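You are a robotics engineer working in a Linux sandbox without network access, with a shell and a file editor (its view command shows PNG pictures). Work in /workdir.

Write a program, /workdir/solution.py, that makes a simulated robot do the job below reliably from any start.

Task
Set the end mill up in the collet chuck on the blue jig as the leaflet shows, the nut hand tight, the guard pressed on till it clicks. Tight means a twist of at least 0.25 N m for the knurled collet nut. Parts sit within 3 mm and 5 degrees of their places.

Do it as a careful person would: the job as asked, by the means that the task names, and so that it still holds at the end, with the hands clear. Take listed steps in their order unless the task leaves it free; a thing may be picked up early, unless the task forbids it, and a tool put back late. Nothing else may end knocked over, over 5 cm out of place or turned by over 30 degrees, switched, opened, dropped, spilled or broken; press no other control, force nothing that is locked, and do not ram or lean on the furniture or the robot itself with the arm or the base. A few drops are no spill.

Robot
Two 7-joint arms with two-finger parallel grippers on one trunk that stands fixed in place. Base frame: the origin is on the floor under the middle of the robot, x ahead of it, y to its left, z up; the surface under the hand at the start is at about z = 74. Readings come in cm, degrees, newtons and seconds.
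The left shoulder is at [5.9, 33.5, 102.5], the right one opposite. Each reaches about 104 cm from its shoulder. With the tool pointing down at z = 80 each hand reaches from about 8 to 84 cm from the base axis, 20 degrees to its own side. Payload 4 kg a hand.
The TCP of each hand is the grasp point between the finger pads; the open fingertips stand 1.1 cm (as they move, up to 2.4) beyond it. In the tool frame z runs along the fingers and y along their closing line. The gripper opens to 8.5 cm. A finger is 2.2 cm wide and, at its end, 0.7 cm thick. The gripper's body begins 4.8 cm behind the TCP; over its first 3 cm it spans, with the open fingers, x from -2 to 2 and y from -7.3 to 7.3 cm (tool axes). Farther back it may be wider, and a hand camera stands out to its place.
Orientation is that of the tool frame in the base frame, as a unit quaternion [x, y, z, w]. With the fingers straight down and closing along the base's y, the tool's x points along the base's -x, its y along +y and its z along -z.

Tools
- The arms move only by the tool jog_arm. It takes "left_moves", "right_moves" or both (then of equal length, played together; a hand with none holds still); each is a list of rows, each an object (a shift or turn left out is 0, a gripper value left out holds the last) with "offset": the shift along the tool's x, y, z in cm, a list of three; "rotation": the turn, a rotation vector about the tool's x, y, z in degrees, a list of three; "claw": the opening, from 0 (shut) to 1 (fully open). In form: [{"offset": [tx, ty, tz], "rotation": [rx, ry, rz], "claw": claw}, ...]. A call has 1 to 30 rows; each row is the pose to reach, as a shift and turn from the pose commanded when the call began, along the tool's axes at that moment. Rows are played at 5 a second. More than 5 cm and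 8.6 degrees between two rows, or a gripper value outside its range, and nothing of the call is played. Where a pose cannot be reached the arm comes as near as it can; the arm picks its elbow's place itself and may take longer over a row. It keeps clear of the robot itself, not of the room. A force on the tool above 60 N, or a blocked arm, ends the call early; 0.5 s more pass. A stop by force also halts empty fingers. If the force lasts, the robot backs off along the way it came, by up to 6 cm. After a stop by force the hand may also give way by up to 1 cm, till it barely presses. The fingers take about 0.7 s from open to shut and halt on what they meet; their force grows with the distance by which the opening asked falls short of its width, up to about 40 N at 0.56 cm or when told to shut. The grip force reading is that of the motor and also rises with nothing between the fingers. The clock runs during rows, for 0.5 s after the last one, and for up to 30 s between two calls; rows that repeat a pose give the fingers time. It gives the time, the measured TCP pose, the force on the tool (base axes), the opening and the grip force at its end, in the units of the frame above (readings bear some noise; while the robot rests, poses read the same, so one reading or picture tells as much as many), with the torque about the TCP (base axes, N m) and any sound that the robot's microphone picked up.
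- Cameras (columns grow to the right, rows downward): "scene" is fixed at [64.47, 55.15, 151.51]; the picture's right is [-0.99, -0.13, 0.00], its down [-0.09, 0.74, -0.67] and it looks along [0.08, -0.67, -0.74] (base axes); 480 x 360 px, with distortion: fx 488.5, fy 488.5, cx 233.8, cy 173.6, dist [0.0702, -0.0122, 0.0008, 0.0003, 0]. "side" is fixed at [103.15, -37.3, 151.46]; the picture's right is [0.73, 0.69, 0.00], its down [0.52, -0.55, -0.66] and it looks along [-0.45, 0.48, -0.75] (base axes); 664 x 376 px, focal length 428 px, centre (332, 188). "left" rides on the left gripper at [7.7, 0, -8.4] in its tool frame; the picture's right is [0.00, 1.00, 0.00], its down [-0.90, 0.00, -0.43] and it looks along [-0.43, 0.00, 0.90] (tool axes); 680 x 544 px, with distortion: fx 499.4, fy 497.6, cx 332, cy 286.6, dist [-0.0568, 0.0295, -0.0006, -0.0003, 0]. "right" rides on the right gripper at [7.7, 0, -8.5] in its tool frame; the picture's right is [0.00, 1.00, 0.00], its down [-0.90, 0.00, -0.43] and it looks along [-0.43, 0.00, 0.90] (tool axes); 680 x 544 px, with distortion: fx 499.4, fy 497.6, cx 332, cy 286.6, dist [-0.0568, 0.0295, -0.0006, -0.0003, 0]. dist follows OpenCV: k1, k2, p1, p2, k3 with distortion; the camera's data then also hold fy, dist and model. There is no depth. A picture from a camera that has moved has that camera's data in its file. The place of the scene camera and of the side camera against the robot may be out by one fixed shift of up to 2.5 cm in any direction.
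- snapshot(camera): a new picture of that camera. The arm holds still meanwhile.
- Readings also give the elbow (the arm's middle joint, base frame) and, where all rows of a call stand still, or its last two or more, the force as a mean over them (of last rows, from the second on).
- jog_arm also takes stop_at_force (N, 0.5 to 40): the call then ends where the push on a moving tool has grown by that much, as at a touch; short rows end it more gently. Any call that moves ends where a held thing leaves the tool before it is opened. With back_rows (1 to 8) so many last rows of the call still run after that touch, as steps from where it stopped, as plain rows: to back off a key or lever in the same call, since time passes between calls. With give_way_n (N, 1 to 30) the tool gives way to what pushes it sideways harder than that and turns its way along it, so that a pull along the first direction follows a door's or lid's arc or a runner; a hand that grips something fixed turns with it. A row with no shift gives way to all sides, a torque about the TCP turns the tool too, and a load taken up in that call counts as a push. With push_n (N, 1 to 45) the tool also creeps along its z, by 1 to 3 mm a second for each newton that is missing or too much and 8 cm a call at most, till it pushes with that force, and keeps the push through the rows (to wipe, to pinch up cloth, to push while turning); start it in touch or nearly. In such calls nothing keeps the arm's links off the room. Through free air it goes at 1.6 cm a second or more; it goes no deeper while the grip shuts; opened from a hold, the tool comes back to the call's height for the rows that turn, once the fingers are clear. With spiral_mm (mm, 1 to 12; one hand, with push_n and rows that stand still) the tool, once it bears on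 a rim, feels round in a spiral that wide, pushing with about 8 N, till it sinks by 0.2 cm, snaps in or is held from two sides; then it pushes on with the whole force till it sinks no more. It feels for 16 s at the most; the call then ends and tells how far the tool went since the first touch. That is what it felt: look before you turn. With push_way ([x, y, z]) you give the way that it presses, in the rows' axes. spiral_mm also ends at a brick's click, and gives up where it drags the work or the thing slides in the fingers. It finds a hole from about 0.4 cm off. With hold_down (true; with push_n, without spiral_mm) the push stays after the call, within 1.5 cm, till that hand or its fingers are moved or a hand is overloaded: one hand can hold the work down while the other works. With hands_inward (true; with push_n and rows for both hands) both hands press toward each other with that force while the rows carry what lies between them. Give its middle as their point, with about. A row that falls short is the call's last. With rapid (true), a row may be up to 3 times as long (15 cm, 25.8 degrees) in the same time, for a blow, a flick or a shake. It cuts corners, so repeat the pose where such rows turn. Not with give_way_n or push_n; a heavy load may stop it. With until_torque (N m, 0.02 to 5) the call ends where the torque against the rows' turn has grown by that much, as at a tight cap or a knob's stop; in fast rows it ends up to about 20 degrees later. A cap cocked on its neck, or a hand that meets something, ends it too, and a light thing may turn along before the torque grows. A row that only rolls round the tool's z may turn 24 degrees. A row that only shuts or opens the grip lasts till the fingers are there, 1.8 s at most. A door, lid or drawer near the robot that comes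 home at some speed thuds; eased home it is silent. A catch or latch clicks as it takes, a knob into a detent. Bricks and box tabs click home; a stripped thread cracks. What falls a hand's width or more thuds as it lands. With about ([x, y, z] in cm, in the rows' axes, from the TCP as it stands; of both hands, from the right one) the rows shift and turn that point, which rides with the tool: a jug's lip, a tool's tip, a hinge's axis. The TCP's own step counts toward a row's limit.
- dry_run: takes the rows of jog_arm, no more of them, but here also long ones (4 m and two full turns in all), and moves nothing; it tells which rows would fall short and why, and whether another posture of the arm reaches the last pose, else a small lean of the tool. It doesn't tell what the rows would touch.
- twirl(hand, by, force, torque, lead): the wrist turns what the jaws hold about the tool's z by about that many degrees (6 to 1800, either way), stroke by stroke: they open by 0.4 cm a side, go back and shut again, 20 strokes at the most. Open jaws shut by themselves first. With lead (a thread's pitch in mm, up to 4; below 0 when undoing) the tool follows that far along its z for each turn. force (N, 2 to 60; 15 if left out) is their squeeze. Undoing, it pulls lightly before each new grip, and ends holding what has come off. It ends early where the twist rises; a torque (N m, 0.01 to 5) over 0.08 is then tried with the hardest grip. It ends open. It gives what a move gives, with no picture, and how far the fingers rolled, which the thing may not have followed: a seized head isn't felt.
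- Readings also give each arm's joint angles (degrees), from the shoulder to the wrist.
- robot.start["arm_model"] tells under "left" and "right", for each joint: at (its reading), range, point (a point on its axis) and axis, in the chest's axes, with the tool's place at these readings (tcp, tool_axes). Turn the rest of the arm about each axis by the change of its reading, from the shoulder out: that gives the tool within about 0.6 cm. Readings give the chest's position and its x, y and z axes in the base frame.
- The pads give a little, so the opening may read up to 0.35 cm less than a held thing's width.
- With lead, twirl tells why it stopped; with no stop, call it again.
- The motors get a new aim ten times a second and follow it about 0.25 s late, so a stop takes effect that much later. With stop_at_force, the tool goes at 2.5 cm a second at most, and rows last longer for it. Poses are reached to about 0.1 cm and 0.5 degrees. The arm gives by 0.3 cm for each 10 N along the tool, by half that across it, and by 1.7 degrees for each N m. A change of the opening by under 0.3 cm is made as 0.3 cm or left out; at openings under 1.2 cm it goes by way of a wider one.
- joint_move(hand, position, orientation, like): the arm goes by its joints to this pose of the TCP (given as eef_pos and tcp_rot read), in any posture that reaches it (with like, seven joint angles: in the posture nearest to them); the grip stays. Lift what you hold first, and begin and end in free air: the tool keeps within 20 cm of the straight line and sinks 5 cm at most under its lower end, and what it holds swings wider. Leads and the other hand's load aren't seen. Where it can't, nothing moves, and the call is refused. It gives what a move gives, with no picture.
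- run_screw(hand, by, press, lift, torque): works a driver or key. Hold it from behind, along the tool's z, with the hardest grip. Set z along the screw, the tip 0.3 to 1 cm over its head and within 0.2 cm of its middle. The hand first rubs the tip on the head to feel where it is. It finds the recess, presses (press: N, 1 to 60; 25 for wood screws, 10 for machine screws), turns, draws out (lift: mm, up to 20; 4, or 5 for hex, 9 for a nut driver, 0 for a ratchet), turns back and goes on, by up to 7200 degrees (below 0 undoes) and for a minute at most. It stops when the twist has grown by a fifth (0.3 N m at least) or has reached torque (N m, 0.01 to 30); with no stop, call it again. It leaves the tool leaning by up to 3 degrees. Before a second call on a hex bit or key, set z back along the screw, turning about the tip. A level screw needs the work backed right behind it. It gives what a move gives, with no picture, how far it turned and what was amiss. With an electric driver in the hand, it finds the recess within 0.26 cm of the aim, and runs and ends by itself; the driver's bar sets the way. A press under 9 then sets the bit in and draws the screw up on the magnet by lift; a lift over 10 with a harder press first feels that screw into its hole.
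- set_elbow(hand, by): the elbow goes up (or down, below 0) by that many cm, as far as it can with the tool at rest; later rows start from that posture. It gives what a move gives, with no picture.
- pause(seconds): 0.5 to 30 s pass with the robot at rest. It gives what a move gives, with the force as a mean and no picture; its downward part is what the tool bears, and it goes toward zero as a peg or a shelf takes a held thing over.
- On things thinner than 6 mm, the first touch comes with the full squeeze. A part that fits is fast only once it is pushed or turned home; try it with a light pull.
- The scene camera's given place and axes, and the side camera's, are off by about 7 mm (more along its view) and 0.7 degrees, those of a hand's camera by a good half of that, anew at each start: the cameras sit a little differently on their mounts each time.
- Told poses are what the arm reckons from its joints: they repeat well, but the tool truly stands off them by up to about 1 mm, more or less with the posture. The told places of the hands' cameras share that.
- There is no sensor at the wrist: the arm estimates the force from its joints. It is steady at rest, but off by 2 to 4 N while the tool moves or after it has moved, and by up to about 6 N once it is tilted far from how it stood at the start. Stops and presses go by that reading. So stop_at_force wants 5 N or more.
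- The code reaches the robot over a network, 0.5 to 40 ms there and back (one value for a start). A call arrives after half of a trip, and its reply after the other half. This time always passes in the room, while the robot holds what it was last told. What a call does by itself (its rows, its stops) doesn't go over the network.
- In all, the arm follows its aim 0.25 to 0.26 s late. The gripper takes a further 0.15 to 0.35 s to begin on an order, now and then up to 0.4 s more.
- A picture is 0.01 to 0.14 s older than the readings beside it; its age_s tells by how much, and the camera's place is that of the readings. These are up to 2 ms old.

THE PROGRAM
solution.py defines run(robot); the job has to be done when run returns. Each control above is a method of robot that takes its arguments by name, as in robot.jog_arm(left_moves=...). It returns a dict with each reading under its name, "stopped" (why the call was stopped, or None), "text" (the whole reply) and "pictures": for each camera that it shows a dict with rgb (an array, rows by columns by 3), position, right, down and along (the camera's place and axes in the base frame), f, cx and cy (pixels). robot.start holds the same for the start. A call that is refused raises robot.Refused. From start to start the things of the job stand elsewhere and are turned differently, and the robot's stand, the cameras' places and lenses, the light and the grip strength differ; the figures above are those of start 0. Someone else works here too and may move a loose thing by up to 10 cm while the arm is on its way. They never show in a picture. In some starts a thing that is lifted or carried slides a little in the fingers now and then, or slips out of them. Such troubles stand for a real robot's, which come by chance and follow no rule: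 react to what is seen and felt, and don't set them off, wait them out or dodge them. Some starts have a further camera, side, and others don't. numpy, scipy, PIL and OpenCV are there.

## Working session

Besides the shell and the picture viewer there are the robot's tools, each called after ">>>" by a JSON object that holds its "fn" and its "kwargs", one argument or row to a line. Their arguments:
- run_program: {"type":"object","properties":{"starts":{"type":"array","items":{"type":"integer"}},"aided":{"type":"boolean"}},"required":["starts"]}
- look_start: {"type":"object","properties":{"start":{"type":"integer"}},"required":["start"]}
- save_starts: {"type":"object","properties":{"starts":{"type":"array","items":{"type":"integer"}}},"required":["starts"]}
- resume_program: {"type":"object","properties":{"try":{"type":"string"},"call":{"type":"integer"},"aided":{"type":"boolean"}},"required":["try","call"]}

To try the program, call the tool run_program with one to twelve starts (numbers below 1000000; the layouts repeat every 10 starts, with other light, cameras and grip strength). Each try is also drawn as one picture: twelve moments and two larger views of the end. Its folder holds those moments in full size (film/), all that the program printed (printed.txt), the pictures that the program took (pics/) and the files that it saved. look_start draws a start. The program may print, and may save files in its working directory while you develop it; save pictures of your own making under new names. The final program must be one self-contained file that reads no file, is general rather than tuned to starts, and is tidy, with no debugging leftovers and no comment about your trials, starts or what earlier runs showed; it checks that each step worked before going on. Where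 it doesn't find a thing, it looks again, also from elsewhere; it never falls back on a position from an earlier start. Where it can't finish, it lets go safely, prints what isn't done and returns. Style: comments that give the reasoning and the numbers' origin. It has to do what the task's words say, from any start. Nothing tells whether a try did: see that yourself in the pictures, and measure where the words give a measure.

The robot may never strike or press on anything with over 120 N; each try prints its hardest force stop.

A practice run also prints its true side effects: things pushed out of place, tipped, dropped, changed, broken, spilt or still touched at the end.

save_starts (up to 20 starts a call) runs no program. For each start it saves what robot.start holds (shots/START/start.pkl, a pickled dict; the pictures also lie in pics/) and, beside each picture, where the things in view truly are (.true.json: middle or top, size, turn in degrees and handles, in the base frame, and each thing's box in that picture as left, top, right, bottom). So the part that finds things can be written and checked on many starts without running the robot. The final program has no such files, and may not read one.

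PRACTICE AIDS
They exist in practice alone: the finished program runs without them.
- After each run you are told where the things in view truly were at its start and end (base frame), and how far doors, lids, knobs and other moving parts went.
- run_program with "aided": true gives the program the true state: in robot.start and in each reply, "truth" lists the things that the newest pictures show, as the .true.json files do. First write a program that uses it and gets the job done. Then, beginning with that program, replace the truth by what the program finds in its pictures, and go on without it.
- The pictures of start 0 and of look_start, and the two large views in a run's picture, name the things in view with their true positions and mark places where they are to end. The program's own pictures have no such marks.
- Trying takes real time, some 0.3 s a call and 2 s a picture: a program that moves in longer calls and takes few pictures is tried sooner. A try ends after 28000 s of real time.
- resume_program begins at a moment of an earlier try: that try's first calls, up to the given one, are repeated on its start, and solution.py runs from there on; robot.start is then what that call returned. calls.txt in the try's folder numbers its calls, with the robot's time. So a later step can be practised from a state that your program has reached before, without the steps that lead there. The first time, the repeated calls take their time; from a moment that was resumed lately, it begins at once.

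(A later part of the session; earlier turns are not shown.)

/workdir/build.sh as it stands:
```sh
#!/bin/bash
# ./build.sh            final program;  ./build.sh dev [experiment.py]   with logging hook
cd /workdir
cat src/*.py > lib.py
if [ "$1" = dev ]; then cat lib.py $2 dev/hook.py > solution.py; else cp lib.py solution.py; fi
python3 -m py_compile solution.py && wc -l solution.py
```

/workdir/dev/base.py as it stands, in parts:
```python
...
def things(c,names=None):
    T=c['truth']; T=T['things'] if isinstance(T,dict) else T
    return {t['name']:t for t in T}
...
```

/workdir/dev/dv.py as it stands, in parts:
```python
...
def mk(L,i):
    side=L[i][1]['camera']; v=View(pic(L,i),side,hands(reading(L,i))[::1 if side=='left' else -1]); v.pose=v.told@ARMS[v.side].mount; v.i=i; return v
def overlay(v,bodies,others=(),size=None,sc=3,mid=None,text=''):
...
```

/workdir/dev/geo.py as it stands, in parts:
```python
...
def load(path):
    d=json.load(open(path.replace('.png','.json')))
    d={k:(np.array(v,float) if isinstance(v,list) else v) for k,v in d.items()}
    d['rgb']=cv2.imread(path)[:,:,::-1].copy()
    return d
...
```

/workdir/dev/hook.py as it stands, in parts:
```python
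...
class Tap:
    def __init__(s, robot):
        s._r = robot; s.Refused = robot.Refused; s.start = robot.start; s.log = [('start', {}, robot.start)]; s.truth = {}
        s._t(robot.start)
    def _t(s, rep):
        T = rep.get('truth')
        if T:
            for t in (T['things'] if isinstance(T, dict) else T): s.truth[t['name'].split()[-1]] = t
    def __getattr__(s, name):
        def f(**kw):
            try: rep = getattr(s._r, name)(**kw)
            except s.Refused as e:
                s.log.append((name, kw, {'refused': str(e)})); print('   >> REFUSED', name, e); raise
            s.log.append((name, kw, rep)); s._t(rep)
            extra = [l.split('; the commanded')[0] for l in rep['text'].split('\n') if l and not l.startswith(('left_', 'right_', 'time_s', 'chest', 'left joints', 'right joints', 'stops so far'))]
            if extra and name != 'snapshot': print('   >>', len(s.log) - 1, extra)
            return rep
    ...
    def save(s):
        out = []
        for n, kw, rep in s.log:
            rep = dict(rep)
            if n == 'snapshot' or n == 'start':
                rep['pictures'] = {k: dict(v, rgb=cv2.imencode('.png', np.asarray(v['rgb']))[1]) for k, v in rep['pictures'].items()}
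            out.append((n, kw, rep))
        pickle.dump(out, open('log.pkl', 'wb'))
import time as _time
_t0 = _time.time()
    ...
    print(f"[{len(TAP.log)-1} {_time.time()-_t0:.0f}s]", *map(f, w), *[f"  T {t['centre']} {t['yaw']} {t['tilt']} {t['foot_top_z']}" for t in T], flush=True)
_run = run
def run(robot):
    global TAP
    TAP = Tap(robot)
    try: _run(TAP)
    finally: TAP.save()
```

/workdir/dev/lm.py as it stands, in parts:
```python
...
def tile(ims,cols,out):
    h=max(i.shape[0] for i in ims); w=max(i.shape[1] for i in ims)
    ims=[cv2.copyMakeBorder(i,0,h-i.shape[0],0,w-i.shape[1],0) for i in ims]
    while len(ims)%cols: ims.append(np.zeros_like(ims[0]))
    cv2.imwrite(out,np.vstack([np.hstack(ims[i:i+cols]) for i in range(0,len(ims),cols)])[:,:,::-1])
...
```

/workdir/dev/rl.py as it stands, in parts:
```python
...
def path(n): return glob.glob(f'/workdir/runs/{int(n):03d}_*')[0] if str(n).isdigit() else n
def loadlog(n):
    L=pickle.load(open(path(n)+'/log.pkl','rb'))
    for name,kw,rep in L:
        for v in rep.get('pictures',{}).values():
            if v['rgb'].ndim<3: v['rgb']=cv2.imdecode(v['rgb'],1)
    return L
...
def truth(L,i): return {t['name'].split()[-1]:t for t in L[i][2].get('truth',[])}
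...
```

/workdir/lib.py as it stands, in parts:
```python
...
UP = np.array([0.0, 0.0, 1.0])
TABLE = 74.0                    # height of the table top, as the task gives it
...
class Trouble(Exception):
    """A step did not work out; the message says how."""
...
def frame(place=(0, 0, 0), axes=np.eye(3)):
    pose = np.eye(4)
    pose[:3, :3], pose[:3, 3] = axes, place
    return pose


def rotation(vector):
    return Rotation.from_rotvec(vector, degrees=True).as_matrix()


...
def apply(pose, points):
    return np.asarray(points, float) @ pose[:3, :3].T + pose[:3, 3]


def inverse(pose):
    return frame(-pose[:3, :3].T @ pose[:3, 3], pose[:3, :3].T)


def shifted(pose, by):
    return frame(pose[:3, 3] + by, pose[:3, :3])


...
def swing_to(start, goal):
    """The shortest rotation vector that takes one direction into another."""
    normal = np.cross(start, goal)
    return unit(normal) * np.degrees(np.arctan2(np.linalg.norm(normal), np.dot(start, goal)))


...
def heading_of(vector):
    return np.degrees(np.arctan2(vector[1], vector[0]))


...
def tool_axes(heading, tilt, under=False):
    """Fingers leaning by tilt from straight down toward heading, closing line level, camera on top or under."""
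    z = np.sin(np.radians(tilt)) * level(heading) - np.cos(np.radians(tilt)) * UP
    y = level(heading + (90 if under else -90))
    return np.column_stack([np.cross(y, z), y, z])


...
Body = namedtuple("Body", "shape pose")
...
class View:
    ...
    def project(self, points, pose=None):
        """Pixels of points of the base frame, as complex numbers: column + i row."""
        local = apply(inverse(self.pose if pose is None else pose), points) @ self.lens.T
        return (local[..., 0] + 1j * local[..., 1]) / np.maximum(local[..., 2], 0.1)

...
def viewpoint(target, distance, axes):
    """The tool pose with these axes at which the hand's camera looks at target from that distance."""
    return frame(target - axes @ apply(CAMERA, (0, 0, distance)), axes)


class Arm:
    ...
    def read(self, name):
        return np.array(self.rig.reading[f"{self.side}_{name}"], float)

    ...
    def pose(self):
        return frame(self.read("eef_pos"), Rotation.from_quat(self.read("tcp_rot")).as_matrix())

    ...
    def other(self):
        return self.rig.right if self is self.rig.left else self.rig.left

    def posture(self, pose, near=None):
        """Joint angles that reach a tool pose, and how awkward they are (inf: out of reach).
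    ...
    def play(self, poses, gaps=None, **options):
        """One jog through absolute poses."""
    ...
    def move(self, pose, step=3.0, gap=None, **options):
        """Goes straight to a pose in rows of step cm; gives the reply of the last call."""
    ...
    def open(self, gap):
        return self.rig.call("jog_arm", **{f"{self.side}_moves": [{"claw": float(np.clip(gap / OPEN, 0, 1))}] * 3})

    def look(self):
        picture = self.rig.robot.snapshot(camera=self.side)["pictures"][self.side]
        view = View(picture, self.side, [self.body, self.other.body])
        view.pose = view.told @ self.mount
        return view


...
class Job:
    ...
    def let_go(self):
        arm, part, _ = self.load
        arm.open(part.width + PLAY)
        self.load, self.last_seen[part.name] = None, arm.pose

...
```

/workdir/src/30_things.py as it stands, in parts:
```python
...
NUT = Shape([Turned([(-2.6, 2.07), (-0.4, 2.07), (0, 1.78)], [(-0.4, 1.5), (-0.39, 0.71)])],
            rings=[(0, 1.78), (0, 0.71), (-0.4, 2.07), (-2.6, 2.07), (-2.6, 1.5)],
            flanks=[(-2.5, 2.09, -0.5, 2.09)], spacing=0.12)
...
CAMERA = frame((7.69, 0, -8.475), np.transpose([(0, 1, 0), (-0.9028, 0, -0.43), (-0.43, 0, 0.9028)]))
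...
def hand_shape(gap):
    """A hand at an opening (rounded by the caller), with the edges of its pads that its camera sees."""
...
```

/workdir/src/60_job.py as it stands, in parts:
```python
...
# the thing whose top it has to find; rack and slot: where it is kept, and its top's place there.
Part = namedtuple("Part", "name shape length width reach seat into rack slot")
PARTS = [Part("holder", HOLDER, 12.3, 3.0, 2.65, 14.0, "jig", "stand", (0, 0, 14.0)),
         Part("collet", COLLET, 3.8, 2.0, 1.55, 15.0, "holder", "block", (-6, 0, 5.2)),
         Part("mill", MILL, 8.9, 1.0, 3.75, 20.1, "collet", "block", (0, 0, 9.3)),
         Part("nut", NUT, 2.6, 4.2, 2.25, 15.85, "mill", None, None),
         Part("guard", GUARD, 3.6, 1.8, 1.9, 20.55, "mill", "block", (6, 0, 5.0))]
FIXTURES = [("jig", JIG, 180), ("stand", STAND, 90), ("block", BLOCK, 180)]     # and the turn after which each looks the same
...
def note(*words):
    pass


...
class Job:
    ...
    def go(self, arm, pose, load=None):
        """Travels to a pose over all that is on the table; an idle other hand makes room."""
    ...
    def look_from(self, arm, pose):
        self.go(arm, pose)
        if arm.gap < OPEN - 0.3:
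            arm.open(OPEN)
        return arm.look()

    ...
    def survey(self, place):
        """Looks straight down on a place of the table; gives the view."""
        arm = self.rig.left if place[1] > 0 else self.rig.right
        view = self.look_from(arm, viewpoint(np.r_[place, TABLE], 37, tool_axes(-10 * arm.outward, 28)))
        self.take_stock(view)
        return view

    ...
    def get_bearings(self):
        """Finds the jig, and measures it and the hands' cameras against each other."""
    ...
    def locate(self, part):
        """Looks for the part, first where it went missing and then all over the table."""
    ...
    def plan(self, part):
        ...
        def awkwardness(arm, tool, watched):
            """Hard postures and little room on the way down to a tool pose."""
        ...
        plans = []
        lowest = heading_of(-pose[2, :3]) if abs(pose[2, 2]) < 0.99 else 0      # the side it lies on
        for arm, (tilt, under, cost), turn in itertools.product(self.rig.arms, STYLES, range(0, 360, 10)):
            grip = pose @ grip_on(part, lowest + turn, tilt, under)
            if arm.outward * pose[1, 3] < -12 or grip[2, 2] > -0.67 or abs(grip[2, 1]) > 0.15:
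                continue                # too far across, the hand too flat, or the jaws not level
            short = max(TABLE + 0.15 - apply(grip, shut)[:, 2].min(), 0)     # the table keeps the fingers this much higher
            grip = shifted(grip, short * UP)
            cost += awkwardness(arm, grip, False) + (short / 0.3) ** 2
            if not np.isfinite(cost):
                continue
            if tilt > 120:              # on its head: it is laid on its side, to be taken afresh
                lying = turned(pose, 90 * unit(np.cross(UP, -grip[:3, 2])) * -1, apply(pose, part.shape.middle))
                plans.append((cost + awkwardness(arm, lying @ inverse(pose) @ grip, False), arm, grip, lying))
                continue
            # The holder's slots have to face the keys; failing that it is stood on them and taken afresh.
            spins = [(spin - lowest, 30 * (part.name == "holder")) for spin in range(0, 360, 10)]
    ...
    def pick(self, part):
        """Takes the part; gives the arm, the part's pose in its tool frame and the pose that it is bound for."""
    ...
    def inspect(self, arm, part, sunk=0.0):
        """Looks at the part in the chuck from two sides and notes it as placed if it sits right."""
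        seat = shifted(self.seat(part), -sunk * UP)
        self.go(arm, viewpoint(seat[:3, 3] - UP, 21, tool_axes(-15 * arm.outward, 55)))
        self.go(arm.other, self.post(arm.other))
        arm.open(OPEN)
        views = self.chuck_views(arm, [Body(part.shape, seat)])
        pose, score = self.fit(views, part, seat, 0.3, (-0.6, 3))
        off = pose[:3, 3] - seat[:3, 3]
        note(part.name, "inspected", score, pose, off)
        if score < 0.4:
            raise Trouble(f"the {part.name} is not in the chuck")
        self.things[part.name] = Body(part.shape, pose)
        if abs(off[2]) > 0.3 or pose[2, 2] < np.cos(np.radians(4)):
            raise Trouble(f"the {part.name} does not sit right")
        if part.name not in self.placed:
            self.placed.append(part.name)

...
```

```bash
cd /workdir && python3 - <<'E'
p='/workdir/src/60_job.py'; s=open(p).read()
s=s.replace('''Part = namedtuple("Part", "name shape length width reach seat into rack slot")''','''Part = namedtuple("Part", "name shape least length width reach seat into rack slot")''')
for a,b in (("HOLDER, 12.3","HOLDER, 0.4, 12.3"),("COLLET, 3.8","COLLET, 0.45, 3.8"),("MILL, 8.9","MILL, 0.24, 8.9"),("NUT, 2.6","NUT, 0.45, 2.6"),("GUARD, 3.6","GUARD, 0.42, 3.6")): s=s.replace(a,b)
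s=s.replace("        if score < 0.4:\n            raise Trouble(f\"the {part.name} is not in","        if score < part.least:\n            raise Trouble(f\"the {part.name} is not in")
s=s.replace("cost += awkwardness(arm, grip, False) + (short / 0.3) ** 2","cost += awkwardness(arm, grip, False) + (short / 0.3) ** 2 + max(-arm.outward * pose[1, 3], 0)")
open(p,'w').write(s)
E
cat > dev/x_drop1.py <<'E'

def run(robot):
    job = Job(robot); job.get_bearings()
    job.seat = lambda part: job.things['jig'].pose @ frame(part.seat*UP)
    spots = dict(holder=(60,14),collet=(60,-20),mill=(58,-30),nut=(60,-4),guard=(76,-30))
    for part in PARTS:
      try:
        if part.name not in job.things: job.locate(part)
        arm, held, goal = job.pick(part)
        p = arm.pose @ held
        ax = rotation([0,50,0]) @ p[:3,:3] if part.name == 'nut' else p[:3,:3]
        if part.name == 'nut': ax = rotation(-40*arm.pose[:3,1]) @ p[:3,:3]
        job.go(arm, frame((*spots[part.name], TABLE+16+part.length), ax) @ inverse(held), Body(part.shape, held))
        arm.play([shifted(arm.pose, k*np.array([0.3,0.8,0])) for k in range(1,6)], [0,0,5.5,5.5,5.5]); job.load = None
        robot.pause(seconds=2)
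        v = job.survey(np.array(spots[part.name],float)); note(part.name, 'dropped')
        t = TAP.truth[part.name]; c = np.array(t['centre'])
        arm = job.rig.left if c[1] > 0 else job.rig.right
        job.look_from(arm, viewpoint(c, 27, tool_axes(-10*arm.outward, 25))); note(part.name, 'top')
        for h in (-20, 40, 100):
            try: job.look_from(arm, viewpoint(c, 29, tool_axes(-h*arm.outward, 20, True))); note(part.name, 'oblique', h)
            except Trouble as e: print(e)
      except Trouble as e: print(e)
E
./build.sh dev dev/x_drop1.py
```

```text
1264 solution.py
```

>>> {"fn": "run_program", "kwargs": {
  "starts": [10],
  "aided": true
}}

```text
start 10: the program ran to its end; ended at 411 s after 189 calls; force stops 0; side effects: chuck guard is still touched; chuck mill was dropped, not set down; chuck nut was dropped, not set down; chuck collet was dropped, not set down; chuck holder was dropped, not set down; picture: runs/019_start10/film.png
truly, at the start (base frame, cm): taper holder middle [74.9, 21.2, 81.8], turned -26.0 degrees; collet middle [68.7, -11.5, 77.3], turned -83.0 degrees; long end mill middle [69.5, -17.4, 78.8], turned -83.0 degrees; knurled collet nut middle [59.6, -6.4, 75.3], turned -118.0 degrees; tip guard middle [70.2, -23.4, 77.2], turned -83.0 degrees; collet block middle [69.5, -17.4, 75.3], turned -83.0 degrees
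truly, at the end (base frame, cm): taper holder middle [61.8, 12.1, 76.0], turned -11.0 degrees; collet middle [60.0, -19.9, 75.0], turned -21.0 degrees; long end mill middle [59.1, -26.8, 78.4], turned -104.0 degrees; knurled collet nut middle [56.8, -4.1, 75.3], turned -83.0 degrees; tip guard middle [70.0, -23.5, 77.2], turned -83.0 degrees; collet block middle [69.2, -17.5, 75.3], turned -82.0 degrees; holder stand middle [74.9, 21.2, 78.4], turned -61.0 degrees; leaflet middle [100.8, -0.4, 87.3], turned -101.0 degrees
.1 axis [-0. -0.]   T [74.9, 21.2, 78.4] -61.0 0 [74.0, 82.8]
[140 187s] block surveyed 0.33 @[51.84 11.95 74.  ] yaw 89.9 axis [0. 0.]   T [69.2, -17.5, 75.3] -82.0 0 [74.0, 76.6]
[140 187s] nut surveyed 0.73 @[59.58 -6.48 76.6 ] yaw 0.0 axis [-0.  0.]   T [59.6, -6.4, 75.3] -118.0 0 [74.0, 76.6]
[140 190s] plan 4.22 right 140.00 @[59.97 -6.8  76.88] yaw 140.0 axis [-0.32  0.27 -0.91] then 49.86
[147 200s] stand surveyed 0.14 @[63.19  0.55 74.  ] yaw 0.6 axis [-0. -0.]   T [74.9, 21.2, 78.4] -61.0 0 [74.0, 82.8]
[147 200s] block surveyed 0.36 @[51.41 -1.22 74.  ] yaw 89.8 axis [ 0. -0.]   T [69.2, -17.5, 75.3] -82.0 0 [74.0, 76.6]
[147 200s] nut measured 0.91 @[59.56 -6.61 76.68] yaw 0.0 axis [-0.4  0.1]   T [59.6, -6.4, 75.3] -118.0 0 [74.0, 76.6]
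[147 203s] plan 4.18 right 139.72 @[59.95 -6.94 76.97] yaw 140.1 axis [-0.32  0.27 -0.91] then 49.86
[151 207s] nut measured 0.89 @[59.61 -6.59 76.76] yaw -0.0 axis [-0.8  0.3]   T [59.6, -6.4, 75.3] -118.0 0 [74.0, 76.6]
[154 210s] nut gap 4.12   T [59.6, -6.5, 75.3] -118.0 0 [74.0, 76.6]
   >> 158 ['heard: thud']
[163 222s] block surveyed 0.92 @[ 69.21 -17.62  73.93] yaw 97.3 axis [ 0. -0.]   T [69.2, -17.5, 75.3] -82.0 0 [74.0, 76.6]
[163 222s] nut dropped   T [56.8, -4.1, 75.3] -83.0 180 [74.0, 76.6]
[165 224s] nut top   T [56.8, -4.1, 75.3] -83.0 180 [74.0, 76.6]
[169 229s] nut oblique -20   T [56.8, -4.1, 75.3] -83.0 180 [74.0, 76.6]
[173 232s] nut oblique 40   T [56.8, -4.1, 75.3] -83.0 180 [74.0, 76.6]
[178 240s] nut oblique 100   T [56.8, -4.1, 75.3] -83.0 180 [74.0, 76.6]
[178 242s] plan 5.42 right 100.00 @[ 70.08 -24.17  79.77] yaw 100.0 axis [-0.07  0.42 -0.91] then 39.86
[182 249s] block surveyed 0.95 @[ 69.1  -17.64  73.85] yaw 97.4 axis [ 0. -0.]   T [69.2, -17.5, 75.3] -82.0 0 [74.0, 76.6]
[182 249s] block measured 0.95 @[ 69.1  -17.64  73.83] yaw -82.6 axis [ 0. -0.]   T [69.2, -17.5, 75.3] -82.0 0 [74.0, 76.6]
[182 249s] guard measured 0.79 @[ 69.93 -23.63  78.83] yaw -0.0 axis [-0. -0.]   T [70.0, -23.5, 77.2] -82.0 0 [75.4, 79.0]
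[182 250s] plan 5.42 right 99.96 @[ 70.03 -24.23  79.66] yaw 100.0 axis [-0.07  0.42 -0.91] then 39.86
[186 253s] block measured 0.95 @[ 69.16 -17.71  73.83] yaw -82.6 axis [-0. -0.]   T [69.2, -17.5, 75.3] -82.0 0 [74.0, 76.6]
[186 253s] guard measured 0.82 @[ 69.98 -23.69  78.82] yaw -0.0 axis [ 0. -0.]   T [70.0, -23.5, 77.2] -82.0 0 [75.4, 79.0]
[189 256s] guard gap 1.81   T [70.0, -23.5, 77.2] -83.0 0 [75.4, 79.0]
the right arm finds no way to [ 76. -31.  94.]
```

```bash
cd /workdir && grep -E "dropped|top|oblique|no way|no room|>>" runs/019*/printed.txt | cut -c1-200; cat > /tmp/d1.py <<'E'
from dv import *
import re,sys
n=sys.argv[1]; L=loadlog(n); ims=[]
for l in open(path(n)+'/printed.txt'):
    m=re.match(r'\[(\d+) \d+s\] (\w+) (dropped|top|oblique)',l)
    if m:
        i=int(m[1]); v=mk(L,i); t=truth(L,i).get(m[2])
        if t is None: continue
        ims.append(overlay(v,[Body(NUT,frame((0,0,0)))],size=300 if m[2]=='holder' else 190 if m[2]=='mill' else 120,sc=380/(300 if m[2]=='holder' else 190 if m[2]=='mill' else 120),mid=v.project(np.array(t['centre'])),text=m[3]))
tile(ims,5,'/tmp/a.png')
E
./py /tmp/d1.py 19
```

```text
   >> 50 ['heard: thud']
[54 74s] holder dropped   T [61.8, 12.1, 76.0] -11.0 76 [71.5, 80.5]
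[56 75s] holder top   T [61.8, 12.1, 76.0] -11.0 76 [71.5, 80.5]
[60 80s] holder oblique -20   T [61.8, 12.1, 76.0] -11.0 76 [71.5, 80.5]
[64 87s] holder oblique 40   T [61.8, 12.1, 76.0] -11.0 76 [71.5, 80.5]
[68 90s] holder oblique 100   T [61.8, 12.1, 76.0] -11.0 76 [71.5, 80.5]
   >> 86 ['heard: thud']
[90 119s] collet dropped   T [60.0, -19.9, 75.0] -21.0 90 [73.6, 76.4]
[92 120s] collet top   T [60.0, -19.9, 75.0] -21.0 90 [73.6, 76.4]
[96 126s] collet oblique -20   T [60.0, -19.9, 75.0] -21.0 90 [73.6, 76.4]
[100 133s] collet oblique 40   T [60.0, -19.9, 75.0] -21.0 90 [73.6, 76.4]
[104 137s] collet oblique 100   T [60.0, -19.9, 75.0] -21.0 90 [73.6, 76.4]
   >> 119 ['heard: thud']
[123 166s] mill dropped   T [59.1, -26.8, 78.4] -104.0 0 [74.0, 82.9]
[125 168s] mill top   T [59.1, -26.8, 78.4] -104.0 0 [74.0, 82.9]
[129 172s] mill oblique -20   T [59.1, -26.8, 78.4] -104.0 0 [74.0, 82.9]
[133 180s] mill oblique 40   T [59.1, -26.8, 78.4] -104.0 0 [74.0, 82.9]
[137 183s] mill oblique 100   T [59.1, -26.8, 78.4] -104.0 0 [74.0, 82.9]
   >> 158 ['heard: thud']
[163 222s] nut dropped   T [56.8, -4.1, 75.3] -83.0 180 [74.0, 76.6]
[165 224s] nut top   T [56.8, -4.1, 75.3] -83.0 180 [74.0, 76.6]
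[169 229s] nut oblique -20   T [56.8, -4.1, 75.3] -83.0 180 [74.0, 76.6]
[173 232s] nut oblique 40   T [56.8, -4.1, 75.3] -83.0 180 [74.0, 76.6]
[178 240s] nut oblique 100   T [56.8, -4.1, 75.3] -83.0 180 [74.0, 76.6]
the right arm finds no way to [ 76. -31.  94.]
```

View /tmp/a.png

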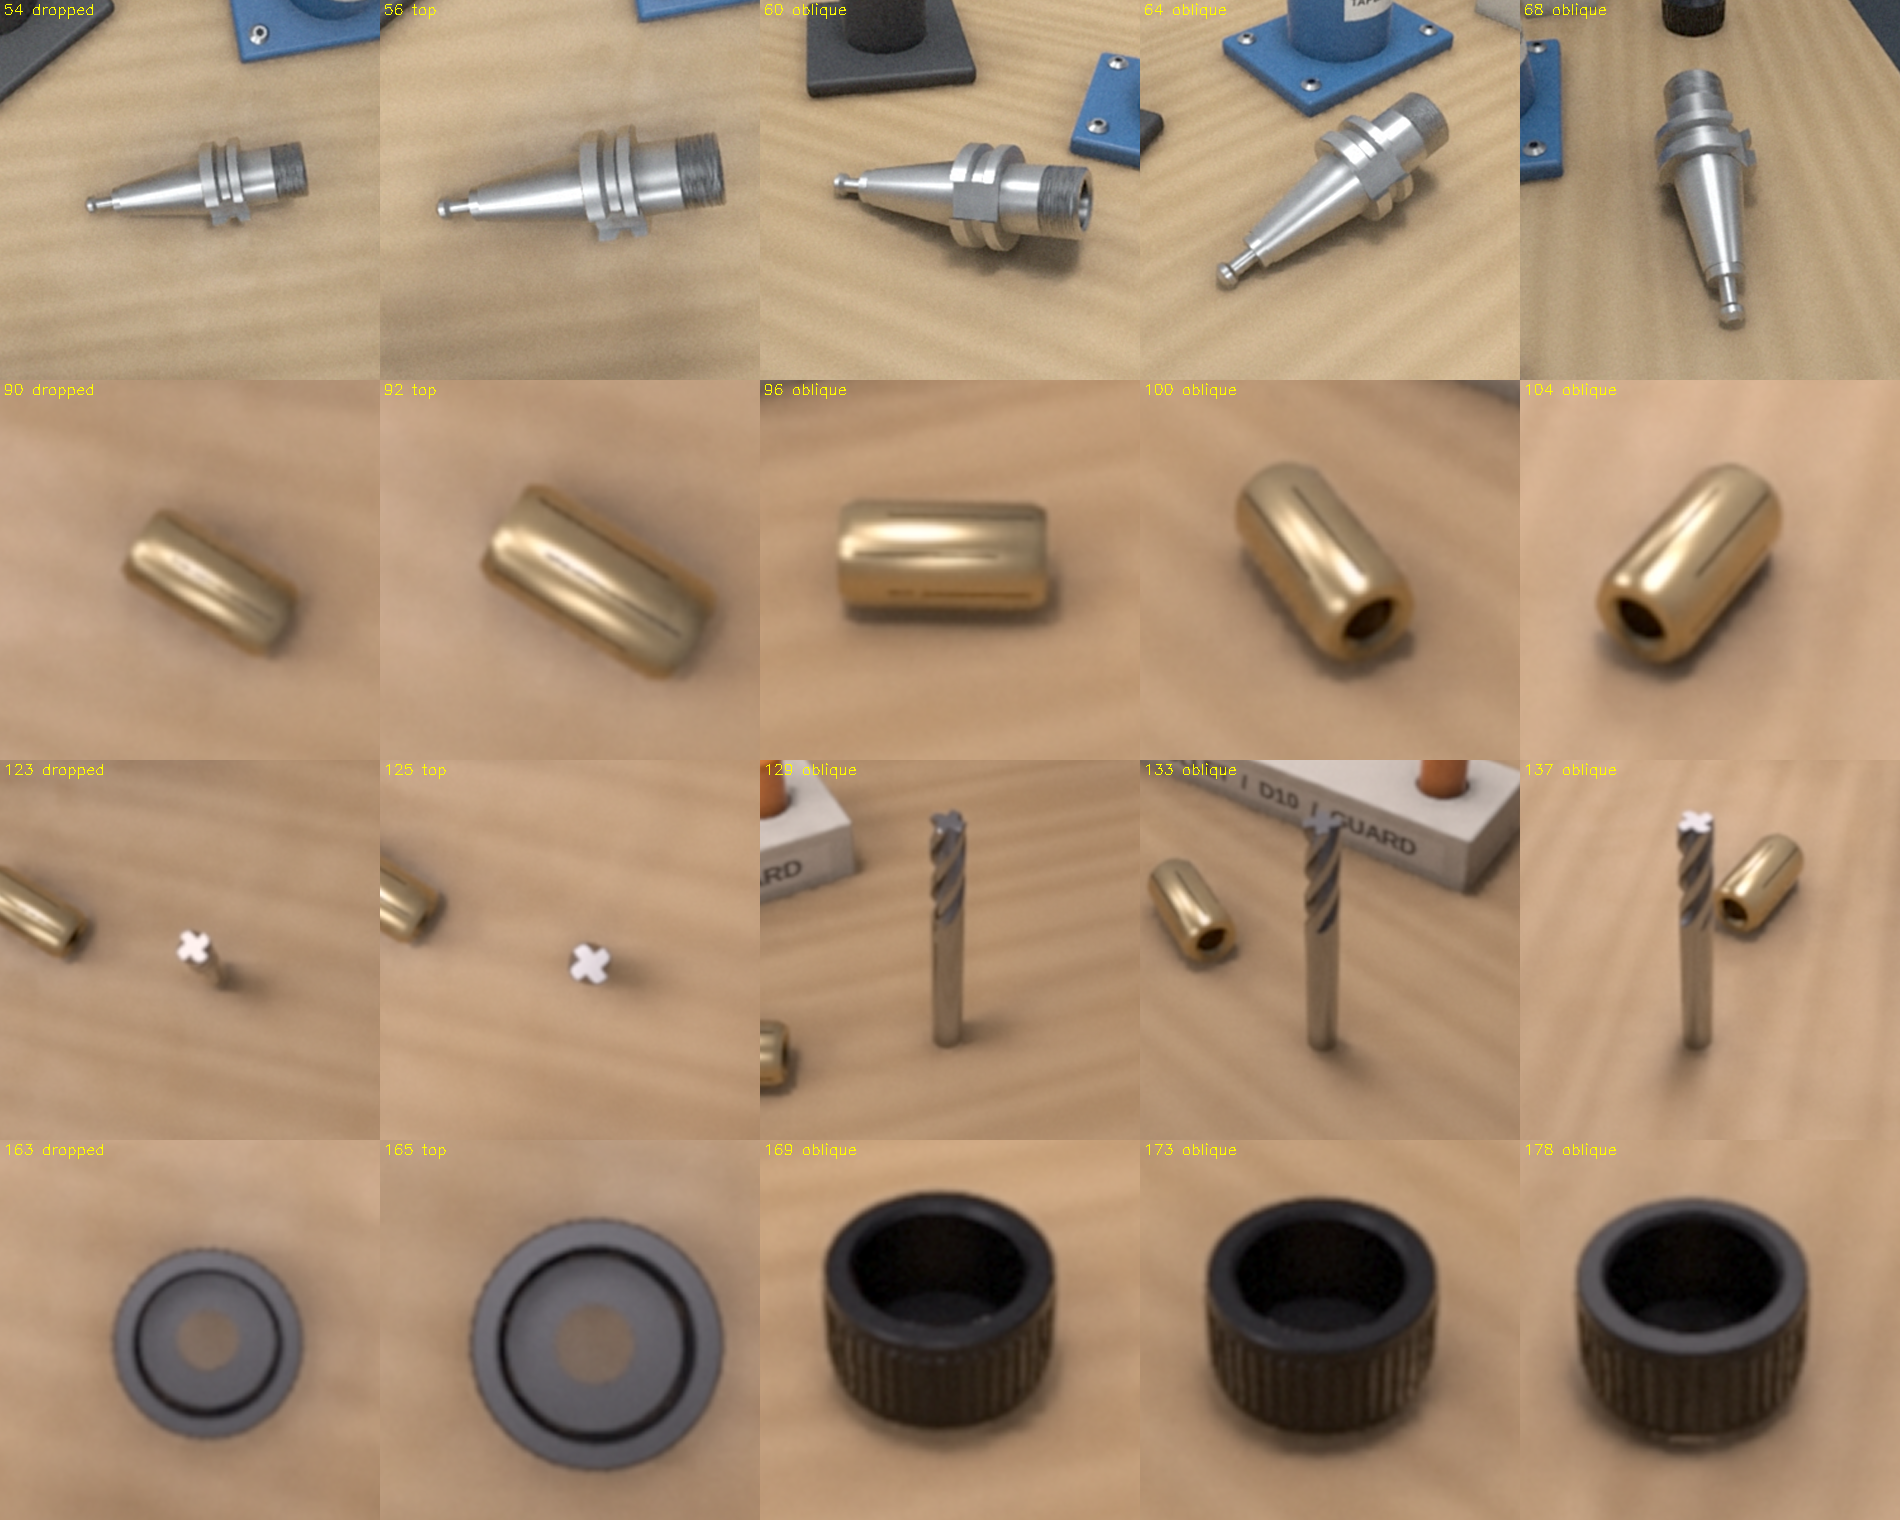

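```bash
cd /workdir && cat > /tmp/d2.py <<'E'
from dv import *
L=loadlog(19); ims=[]
for i in (92,96,100,104,129,133,137):
    v=mk(L,i); t=truth(L,92)['collet']
    ims.append(overlay(v,[Body(NUT,frame((0,0,0)))],size=84,sc=5.6,mid=v.project(np.array(t['centre']))))
L=loadlog(18)
for i in (14,18,21,33,92):
    v=mk(L,i); c=np.array(truth(L,i).get('collet',{'centre':(68.7,-11.5,77.3)})['centre'])+(0,0,1)
    ims.append(overlay(v,[Body(NUT,frame((0,0,0)))],size=84,sc=5.6,mid=v.project(c)))
tile(ims,4,'/tmp/a.png')
E
./py /tmp/d2.py
```

```text
(no output)
```

View /tmp/a.png

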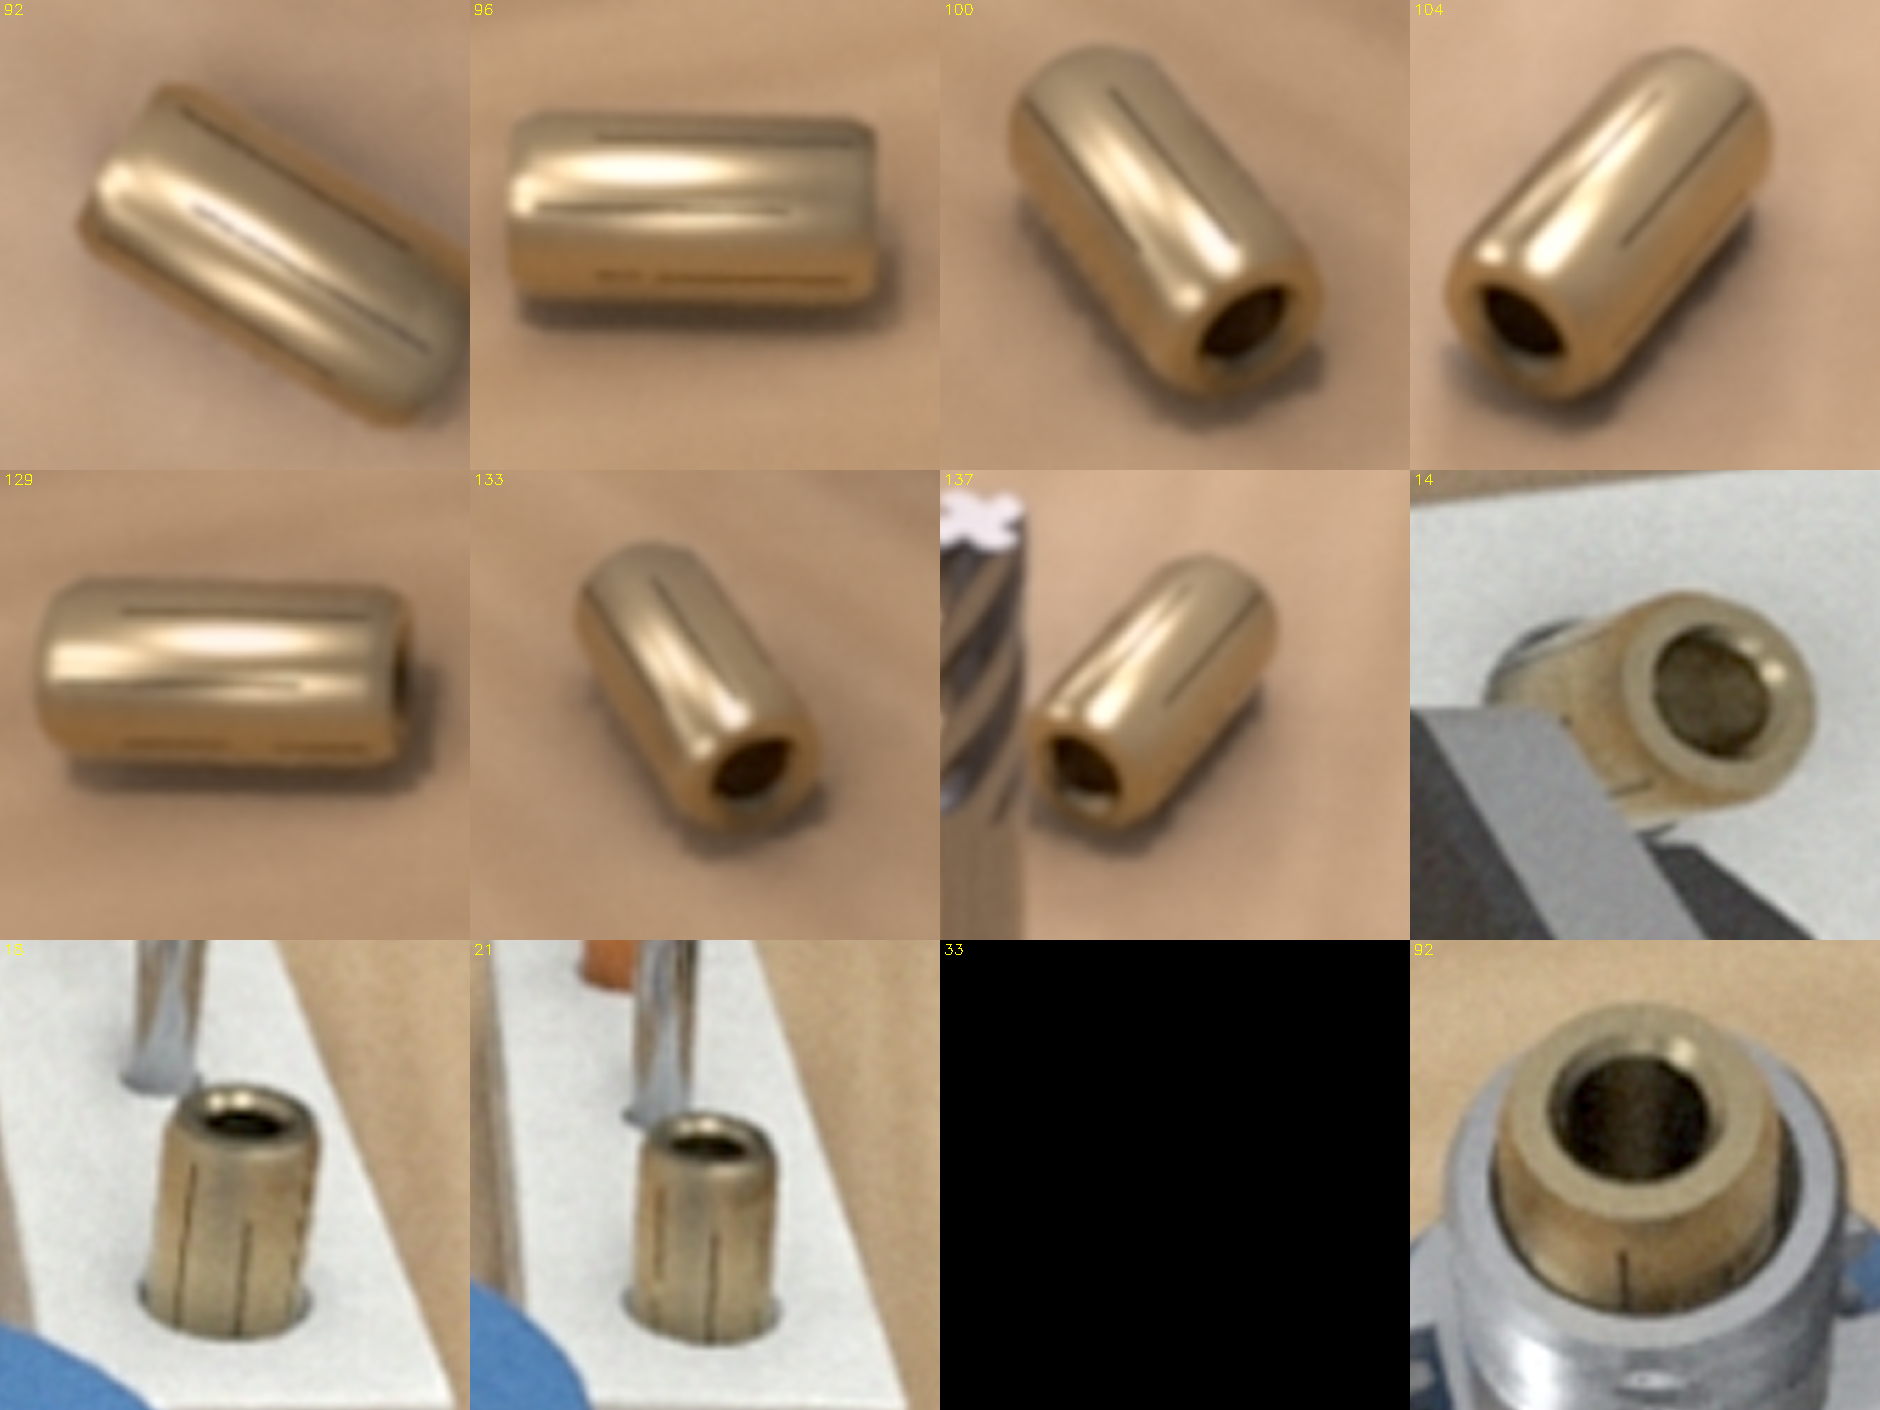

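```bash
cd /workdir && python3 - <<'E'
p='/workdir/dev/hook.py'; s=open(p).read()
s=s.replace("            s.log.append((name, kw, rep)); s._t(rep)\n","            s.log.append((name, kw, rep)); s._t(rep); s.states[len(s.log)-1] = state()\n")
s=s.replace("s.truth = {}\n","s.truth = {}; s.states = {}\n")
s=s.replace("        pickle.dump(out, open('log.pkl', 'wb'))\n","        pickle.dump(out, open('log.pkl', 'wb')); pickle.dump(s.states, open('states.pkl', 'wb'))\n")
s=s.replace("_run = run\n",'''JOB = None
_init = Job.__init__
def _new(self, robot):
    global JOB
    _init(self, robot); JOB = self
    if globals().get('RESUME'): restore(self, *RESUME)
Job.__init__ = _new
def state():
    if JOB is None: return None
    d = {k: (v.copy() if hasattr(v, 'copy') else v) for k, v in JOB.__dict__.items() if k not in ('rig', 'things', 'load')}
    return d, {k: b.pose for k, b in JOB.things.items()}, [a.mount for a in JOB.rig.arms]
def restore(job, n, call):
    import glob
    d, things, mounts = pickle.load(open(glob.glob(f'/workdir/runs/{n:03d}_*')[0] + '/states.pkl', 'rb'))[call]
    job.__dict__.update(d); job.things = {k: Body(globals()[k.upper()], p) for k, p in things.items()}
    for a, m in zip(job.rig.arms, mounts): a.mount = m
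_run = run
''')
s=s.replace("    TAP = Tap(robot)\n","""    if 'arm_model' not in robot.start: robot.start['arm_model'] = pickle.load(open('/workdir/shots/0/start.pkl', 'rb'))['arm_model']
    TAP = Tap(robot)
    if 'left_eef_pos' not in robot.start: TAP.start = dict(robot.pause(seconds=0.5), arm_model=robot.start['arm_model'])
""")
open(p,'w').write(s)
E
cat > dev/x_under.py <<'E'

def run(robot):
    job = Job(robot); job.get_bearings()
    job.seat = lambda part: job.things['jig'].pose @ frame(part.seat*UP)
    for part in (PARTS[1], PARTS[4], PARTS[2]):
      try:
        arm, held, goal = job.pick(part); back = arm.pose
        eye = arm.other.pose @ CAMERA
        for d, off in ((15, 0), (19, 40)):
            for h in (70, 50, 90, 30):
                z = rotation(off*UP) @ eye[:3, 2]
                ax = rotation(swing_to(UP, z)) @ rotation(h*UP) @ rotation((heading_of(held[:3,:3].T@[0,0,1])*-1)*UP)
                pose = frame(apply(eye, (0,-1,d)) + z*part.length, ax) @ inverse(held)
                if np.isfinite(arm.posture(pose)[1]): break
            job.go(arm, pose, Body(part.shape, held)); arm.other.look(); note(part.name, 'under'); arm.look()
        job.go(arm, shifted(back, 6*UP), Body(part.shape, held)); arm.move(back, .4, stop_at_force=8); job.let_go(); arm.move(shifted(back, 8*UP))
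      except Trouble as e: print(e); return
E
./build.sh dev dev/x_under.py
```

```text
1276 solution.py
```

>>> {"fn": "run_program", "kwargs": {
  "starts": [10],
  "aided": true
}}

```text
start 10: the program crashed; ended at 108 s after 49 calls; force stops 0; side effects: chuck collet is still touched; picture: runs/020_start10/film.png
truly, at the start (base frame, cm): taper holder middle [74.9, 21.2, 81.8], turned -26.0 degrees; collet middle [68.7, -11.5, 77.3], turned -83.0 degrees; long end mill middle [69.5, -17.4, 78.8], turned -83.0 degrees; knurled collet nut middle [59.6, -6.4, 75.3], turned -118.0 degrees; tip guard middle [70.2, -23.4, 77.2], turned -83.0 degrees; collet block middle [69.5, -17.4, 75.3], turned -83.0 degrees
truly, at the end (base frame, cm): taper holder middle [74.9, 21.2, 81.8], turned -26.0 degrees; collet middle [68.7, -11.5, 77.3], turned -83.0 degrees; long end mill middle [69.5, -17.4, 78.8], turned -83.0 degrees; knurled collet nut middle [59.6, -6.4, 75.3], turned -118.0 degrees; tip guard middle [70.2, -23.4, 77.2], turned -83.0 degrees; collet block middle [69.5, -17.4, 75.3], turned -83.0 degrees; holder stand middle [74.9, 21.2, 78.4], turned -61.0 degrees; leaflet middle [100.8, -0.4, 87.3], turned -101.0 degrees
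[3 5s] jig surveyed 0.75 @[73.18  1.74 74.07] yaw -1.3 axis [0. 0.]
[3 6s] stand surveyed 0.73 @[75.31 21.24 74.1 ] yaw 29.2 axis [ 0. -0.]   T [74.9, 21.2, 78.4] -61.0 0 [74.0, 82.8]
[3 6s] block surveyed 0.34 @[51.7  11.67 74.  ] yaw 89.8 axis [0. 0.]   T [69.5, -17.4, 75.3] -83.0 0 [74.0, 76.6]
[6 12s] stand surveyed 0.29 @[ 67.35 -22.13  74.  ] yaw 6.3 axis [-0.  0.]   T [74.9, 21.2, 78.4] -61.0 0 [74.0, 82.8]
[6 12s] block surveyed 0.92 @[ 69.15 -17.91  73.77] yaw 96.3 axis [ 0. -0.]   T [69.5, -17.4, 75.3] -83.0 0 [74.0, 76.6]
[36 49s] calibrated [0.78 0.77 0.85 0.8  0.84 0.82 0.88 0.84] @[72.99  1.9  73.9 ] yaw -0.1 axis [0. 0.] [ 0.14 -0.07  0.48 -0.37 -0.29 -0.02] [-0.31  0.05 -0.42  0.59 -0.03 -0.4 ]
[36 52s] plan 6.44 right -60.00 @[ 68.19 -11.43  80.14] yaw -60.0 axis [ 0.21 -0.37 -0.91] then 49.90
[41 62s] block surveyed 0.94 @[ 69.44 -17.56  73.95] yaw 96.8 axis [ 0. -0.]   T [69.5, -17.4, 75.3] -83.0 0 [74.0, 76.6]
[41 62s] block measured 0.94 @[ 69.44 -17.56  73.95] yaw -83.2 axis [-0.  0.]   T [69.5, -17.4, 75.3] -83.0 0 [74.0, 76.6]
[41 62s] collet measured 0.64 @[ 68.72 -11.58  79.15] yaw -0.0 axis [-0.  0.]   T [68.7, -11.5, 77.3] -83.0 0 [75.4, 79.2]
[41 65s] plan 6.48 right -60.01 @[ 68.42 -11.06  80.32] yaw -60.0 axis [ 0.21 -0.37 -0.91] then 49.90
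[46 69s] block measured 0.96 @[ 69.44 -17.6   73.95] yaw -83.2 axis [-0.  0.]   T [69.5, -17.4, 75.3] -83.0 0 [74.0, 76.6]
[46 69s] collet measured 0.74 @[ 68.71 -11.61  79.14] yaw 0.0 axis [-0.   0.1]   T [68.7, -11.5, 77.3] -83.0 0 [75.4, 79.2]
[49 71s] collet gap 1.96   T [68.7, -11.5, 77.3] -83.0 0 [75.4, 79.2]
the right arm finds no way to [72.  7. 91.]
Traceback (most recent call last):
  File "solution.py", line 1276, in run
    finally: TAP.save()
             ~~~~~~~~^^
  File "solution.py", line 1243, in save
    pickle.dump(out, open('log.pkl', 'wb')); pickle.dump(s.states, open('states.pkl', 'wb'))
                                             ~~~~~~~~~~~^^^^^^^^^^^^^^^^^^^^^^^^^^^^^^^^^^^^
AttributeError: Can't get local object 'run.<locals>.<lambda>'
```

```bash
cd /workdir && sed -i "s/if k not in ('rig', 'things', 'load')}/if k not in ('rig', 'things', 'load') and not callable(v)}/" dev/hook.py && cat > dev/x_under.py <<'E'

def run(robot):
    job = Job(robot); job.get_bearings()
    job.seat = lambda part: job.things['jig'].pose @ frame(part.seat*UP)
    for part, spot in ((PARTS[1], (64, -1)), (PARTS[4], (59, 1)), (PARTS[2], (54.5, 3))):
      try:
        arm, held, goal = job.pick(part)
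        tool = frame((*spot, 80), tool_axes(90, 40, True) if 0 else tool_axes(90, -40))
        low = min(apply(tool, hand_shape(part.width).skin)[:, 2].min(), apply(tool @ held, part.shape.skin)[:, 2].min())
        tool = shifted(tool, (TABLE + 0.3 - low) * UP); print('part', (tool @ held)[:3, 2:].T, arm.posture(tool)[1])
        if not np.isfinite(arm.posture(tool)[1]):
            tool = frame(tool[:3, 3], tool_axes(-90, -40)); print('other way', (tool @ held)[:3, 2:].T, arm.posture(tool)[1])
        job.go(arm, shifted(tool, 3*UP), Body(part.shape, held)); arm.move(tool, .4, stop_at_force=8); job.let_go(); arm.move(shifted(tool, 8*UP))
        v = job.survey(np.array([60., -3])); note(part.name, 'dropped')
        c = np.array(TAP.truth[part.name]['centre'])
        for a in job.rig.arms:
            for d, t in ((29, 20), (21, 10)):
                job.look_from(a, viewpoint(c, d, tool_axes(-85*a.outward, t, True))); note(part.name, 'oblique', a.side)
      except Trouble as e: print(e); return
E
./build.sh dev dev/x_under.py
```

```text
1278 solution.py
```

>>> {"fn": "run_program", "kwargs": {
  "starts": [10],
  "aided": true
}}

```text
start 10: the program ran to its end; ended at 337 s after 160 calls; force stops 0; side effects: none; picture: runs/021_start10/film.png
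truly, at the start (base frame, cm): taper holder middle [74.9, 21.2, 81.8], turned -26.0 degrees; collet middle [68.7, -11.5, 77.3], turned -83.0 degrees; long end mill middle [69.5, -17.4, 78.8], turned -83.0 degrees; knurled collet nut middle [59.6, -6.4, 75.3], turned -118.0 degrees; tip guard middle [70.2, -23.4, 77.2], turned -83.0 degrees; collet block middle [69.5, -17.4, 75.3], turned -83.0 degrees
truly, at the end (base frame, cm): taper holder middle [74.9, 21.2, 81.8], turned -26.0 degrees; collet middle [64.0, 1.2, 75.0], turned -179.0 degrees; long end mill middle [55.2, 6.2, 74.5], turned 0.0 degrees; knurled collet nut middle [59.6, -6.4, 75.3], turned -118.0 degrees; tip guard middle [60.1, 3.5, 74.9], turned 0.0 degrees; collet block middle [69.2, -17.5, 75.3], turned -84.0 degrees; holder stand middle [74.9, 21.2, 78.4], turned -61.0 degrees
, -23.4, 77.2] -82.0 1 [75.4, 79.0]
part [[ 0.    0.97  0.26]
 [59.    0.46 76.09]] inf
other way [[ 0.   -0.97  0.26]
 [59.    1.54 76.09]] 0.13237340636169753
   >> REFUSED joint_move it found no way there; nothing moved
[101 154s] stand surveyed 0.27 @[63.53  0.47 73.99] yaw -0.2 axis [-0.  0.]   T [74.9, 21.2, 78.4] -61.0 0 [74.0, 82.8]
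[101 155s] block surveyed 0.89 @[ 69.38 -17.57  73.98] yaw 96.0 axis [ 0. -0.]   T [69.3, -17.5, 75.3] -84.0 0 [74.0, 76.6]
[101 155s] guard dropped   T [60.1, 3.5, 74.9] 0.0 90 [73.8, 76.0]
[104 158s] guard oblique left   T [60.1, 3.5, 74.9] 0.0 90 [73.8, 76.0]
[109 162s] guard oblique left   T [60.1, 3.5, 74.9] 0.0 90 [73.8, 76.0]
[112 166s] guard oblique right   T [60.1, 3.5, 74.9] 0.0 90 [73.8, 76.0]
[118 172s] guard oblique right   T [60.1, 3.5, 74.9] 0.0 90 [73.8, 76.0]
[118 174s] plan 14.14 right 90.00 @[ 69.38 -18.4   82.23] yaw 90.0 axis [ 0.    0.57 -0.82] then 79.88
[123 184s] block surveyed 0.94 @[ 69.23 -17.56  73.92] yaw 96.2 axis [0. 0.]   T [69.3, -17.5, 75.3] -84.0 0 [74.0, 76.6]
[123 184s] block measured 0.94 @[ 69.23 -17.56  73.89] yaw -83.8 axis [-0.  0.]   T [69.3, -17.5, 75.3] -84.0 0 [74.0, 76.6]
[123 184s] mill measured 0.39 @[ 69.2  -17.49  83.2 ] yaw 0.0 axis [-0. -0.]   T [69.3, -17.5, 78.8] -84.0 0 [74.4, 83.3]
[123 185s] plan 14.15 right 100.01 @[ 69.34 -18.31  82.14] yaw 100.1 axis [-0.1   0.56 -0.82] then 79.88
[127 189s] block measured 0.93 @[ 69.2  -17.56  73.82] yaw -83.7 axis [-0.  0.]   T [69.3, -17.5, 75.3] -84.0 0 [74.0, 76.6]
[127 189s] mill measured 0.37 @[ 69.15 -17.52  83.12] yaw 0.0 axis [-0. -0.]   T [69.3, -17.5, 78.8] -84.0 0 [74.4, 83.3]
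[130 192s] mill gap 0.99   T [69.2, -17.5, 78.9] -84.0 0 [74.4, 83.3]
part [[ 0.    0.97  0.26]
 [54.5   4.23 77.08]] inf
other way [[ 0.   -0.97  0.26]
 [54.5   1.77 77.08]] 0.5379283609209119
   >> REFUSED joint_move it found no way there; nothing moved
[143 214s] stand surveyed 0.27 @[63.52  0.46 74.  ] yaw -0.2 axis [-0.  0.]   T [74.9, 21.2, 78.4] -61.0 0 [74.0, 82.8]
[143 215s] block surveyed 0.93 @[ 69.23 -17.62  73.98] yaw 96.1 axis [ 0. -0.]   T [69.2, -17.5, 75.3] -84.0 0 [74.0, 76.6]
[143 215s] mill dropped   T [55.2, 6.2, 74.5] 0.0 90 [73.9, 75.1]
[146 218s] mill oblique left   T [55.2, 6.2, 74.5] 0.0 90 [73.9, 75.1]
[151 222s] mill oblique left   T [55.2, 6.2, 74.5] 0.0 90 [73.9, 75.1]
[154 227s] mill oblique right   T [55.2, 6.2, 74.5] 0.0 90 [73.9, 75.1]
[160 233s] mill oblique right   T [55.2, 6.2, 74.5] 0.0 90 [73.9, 75.1]
```

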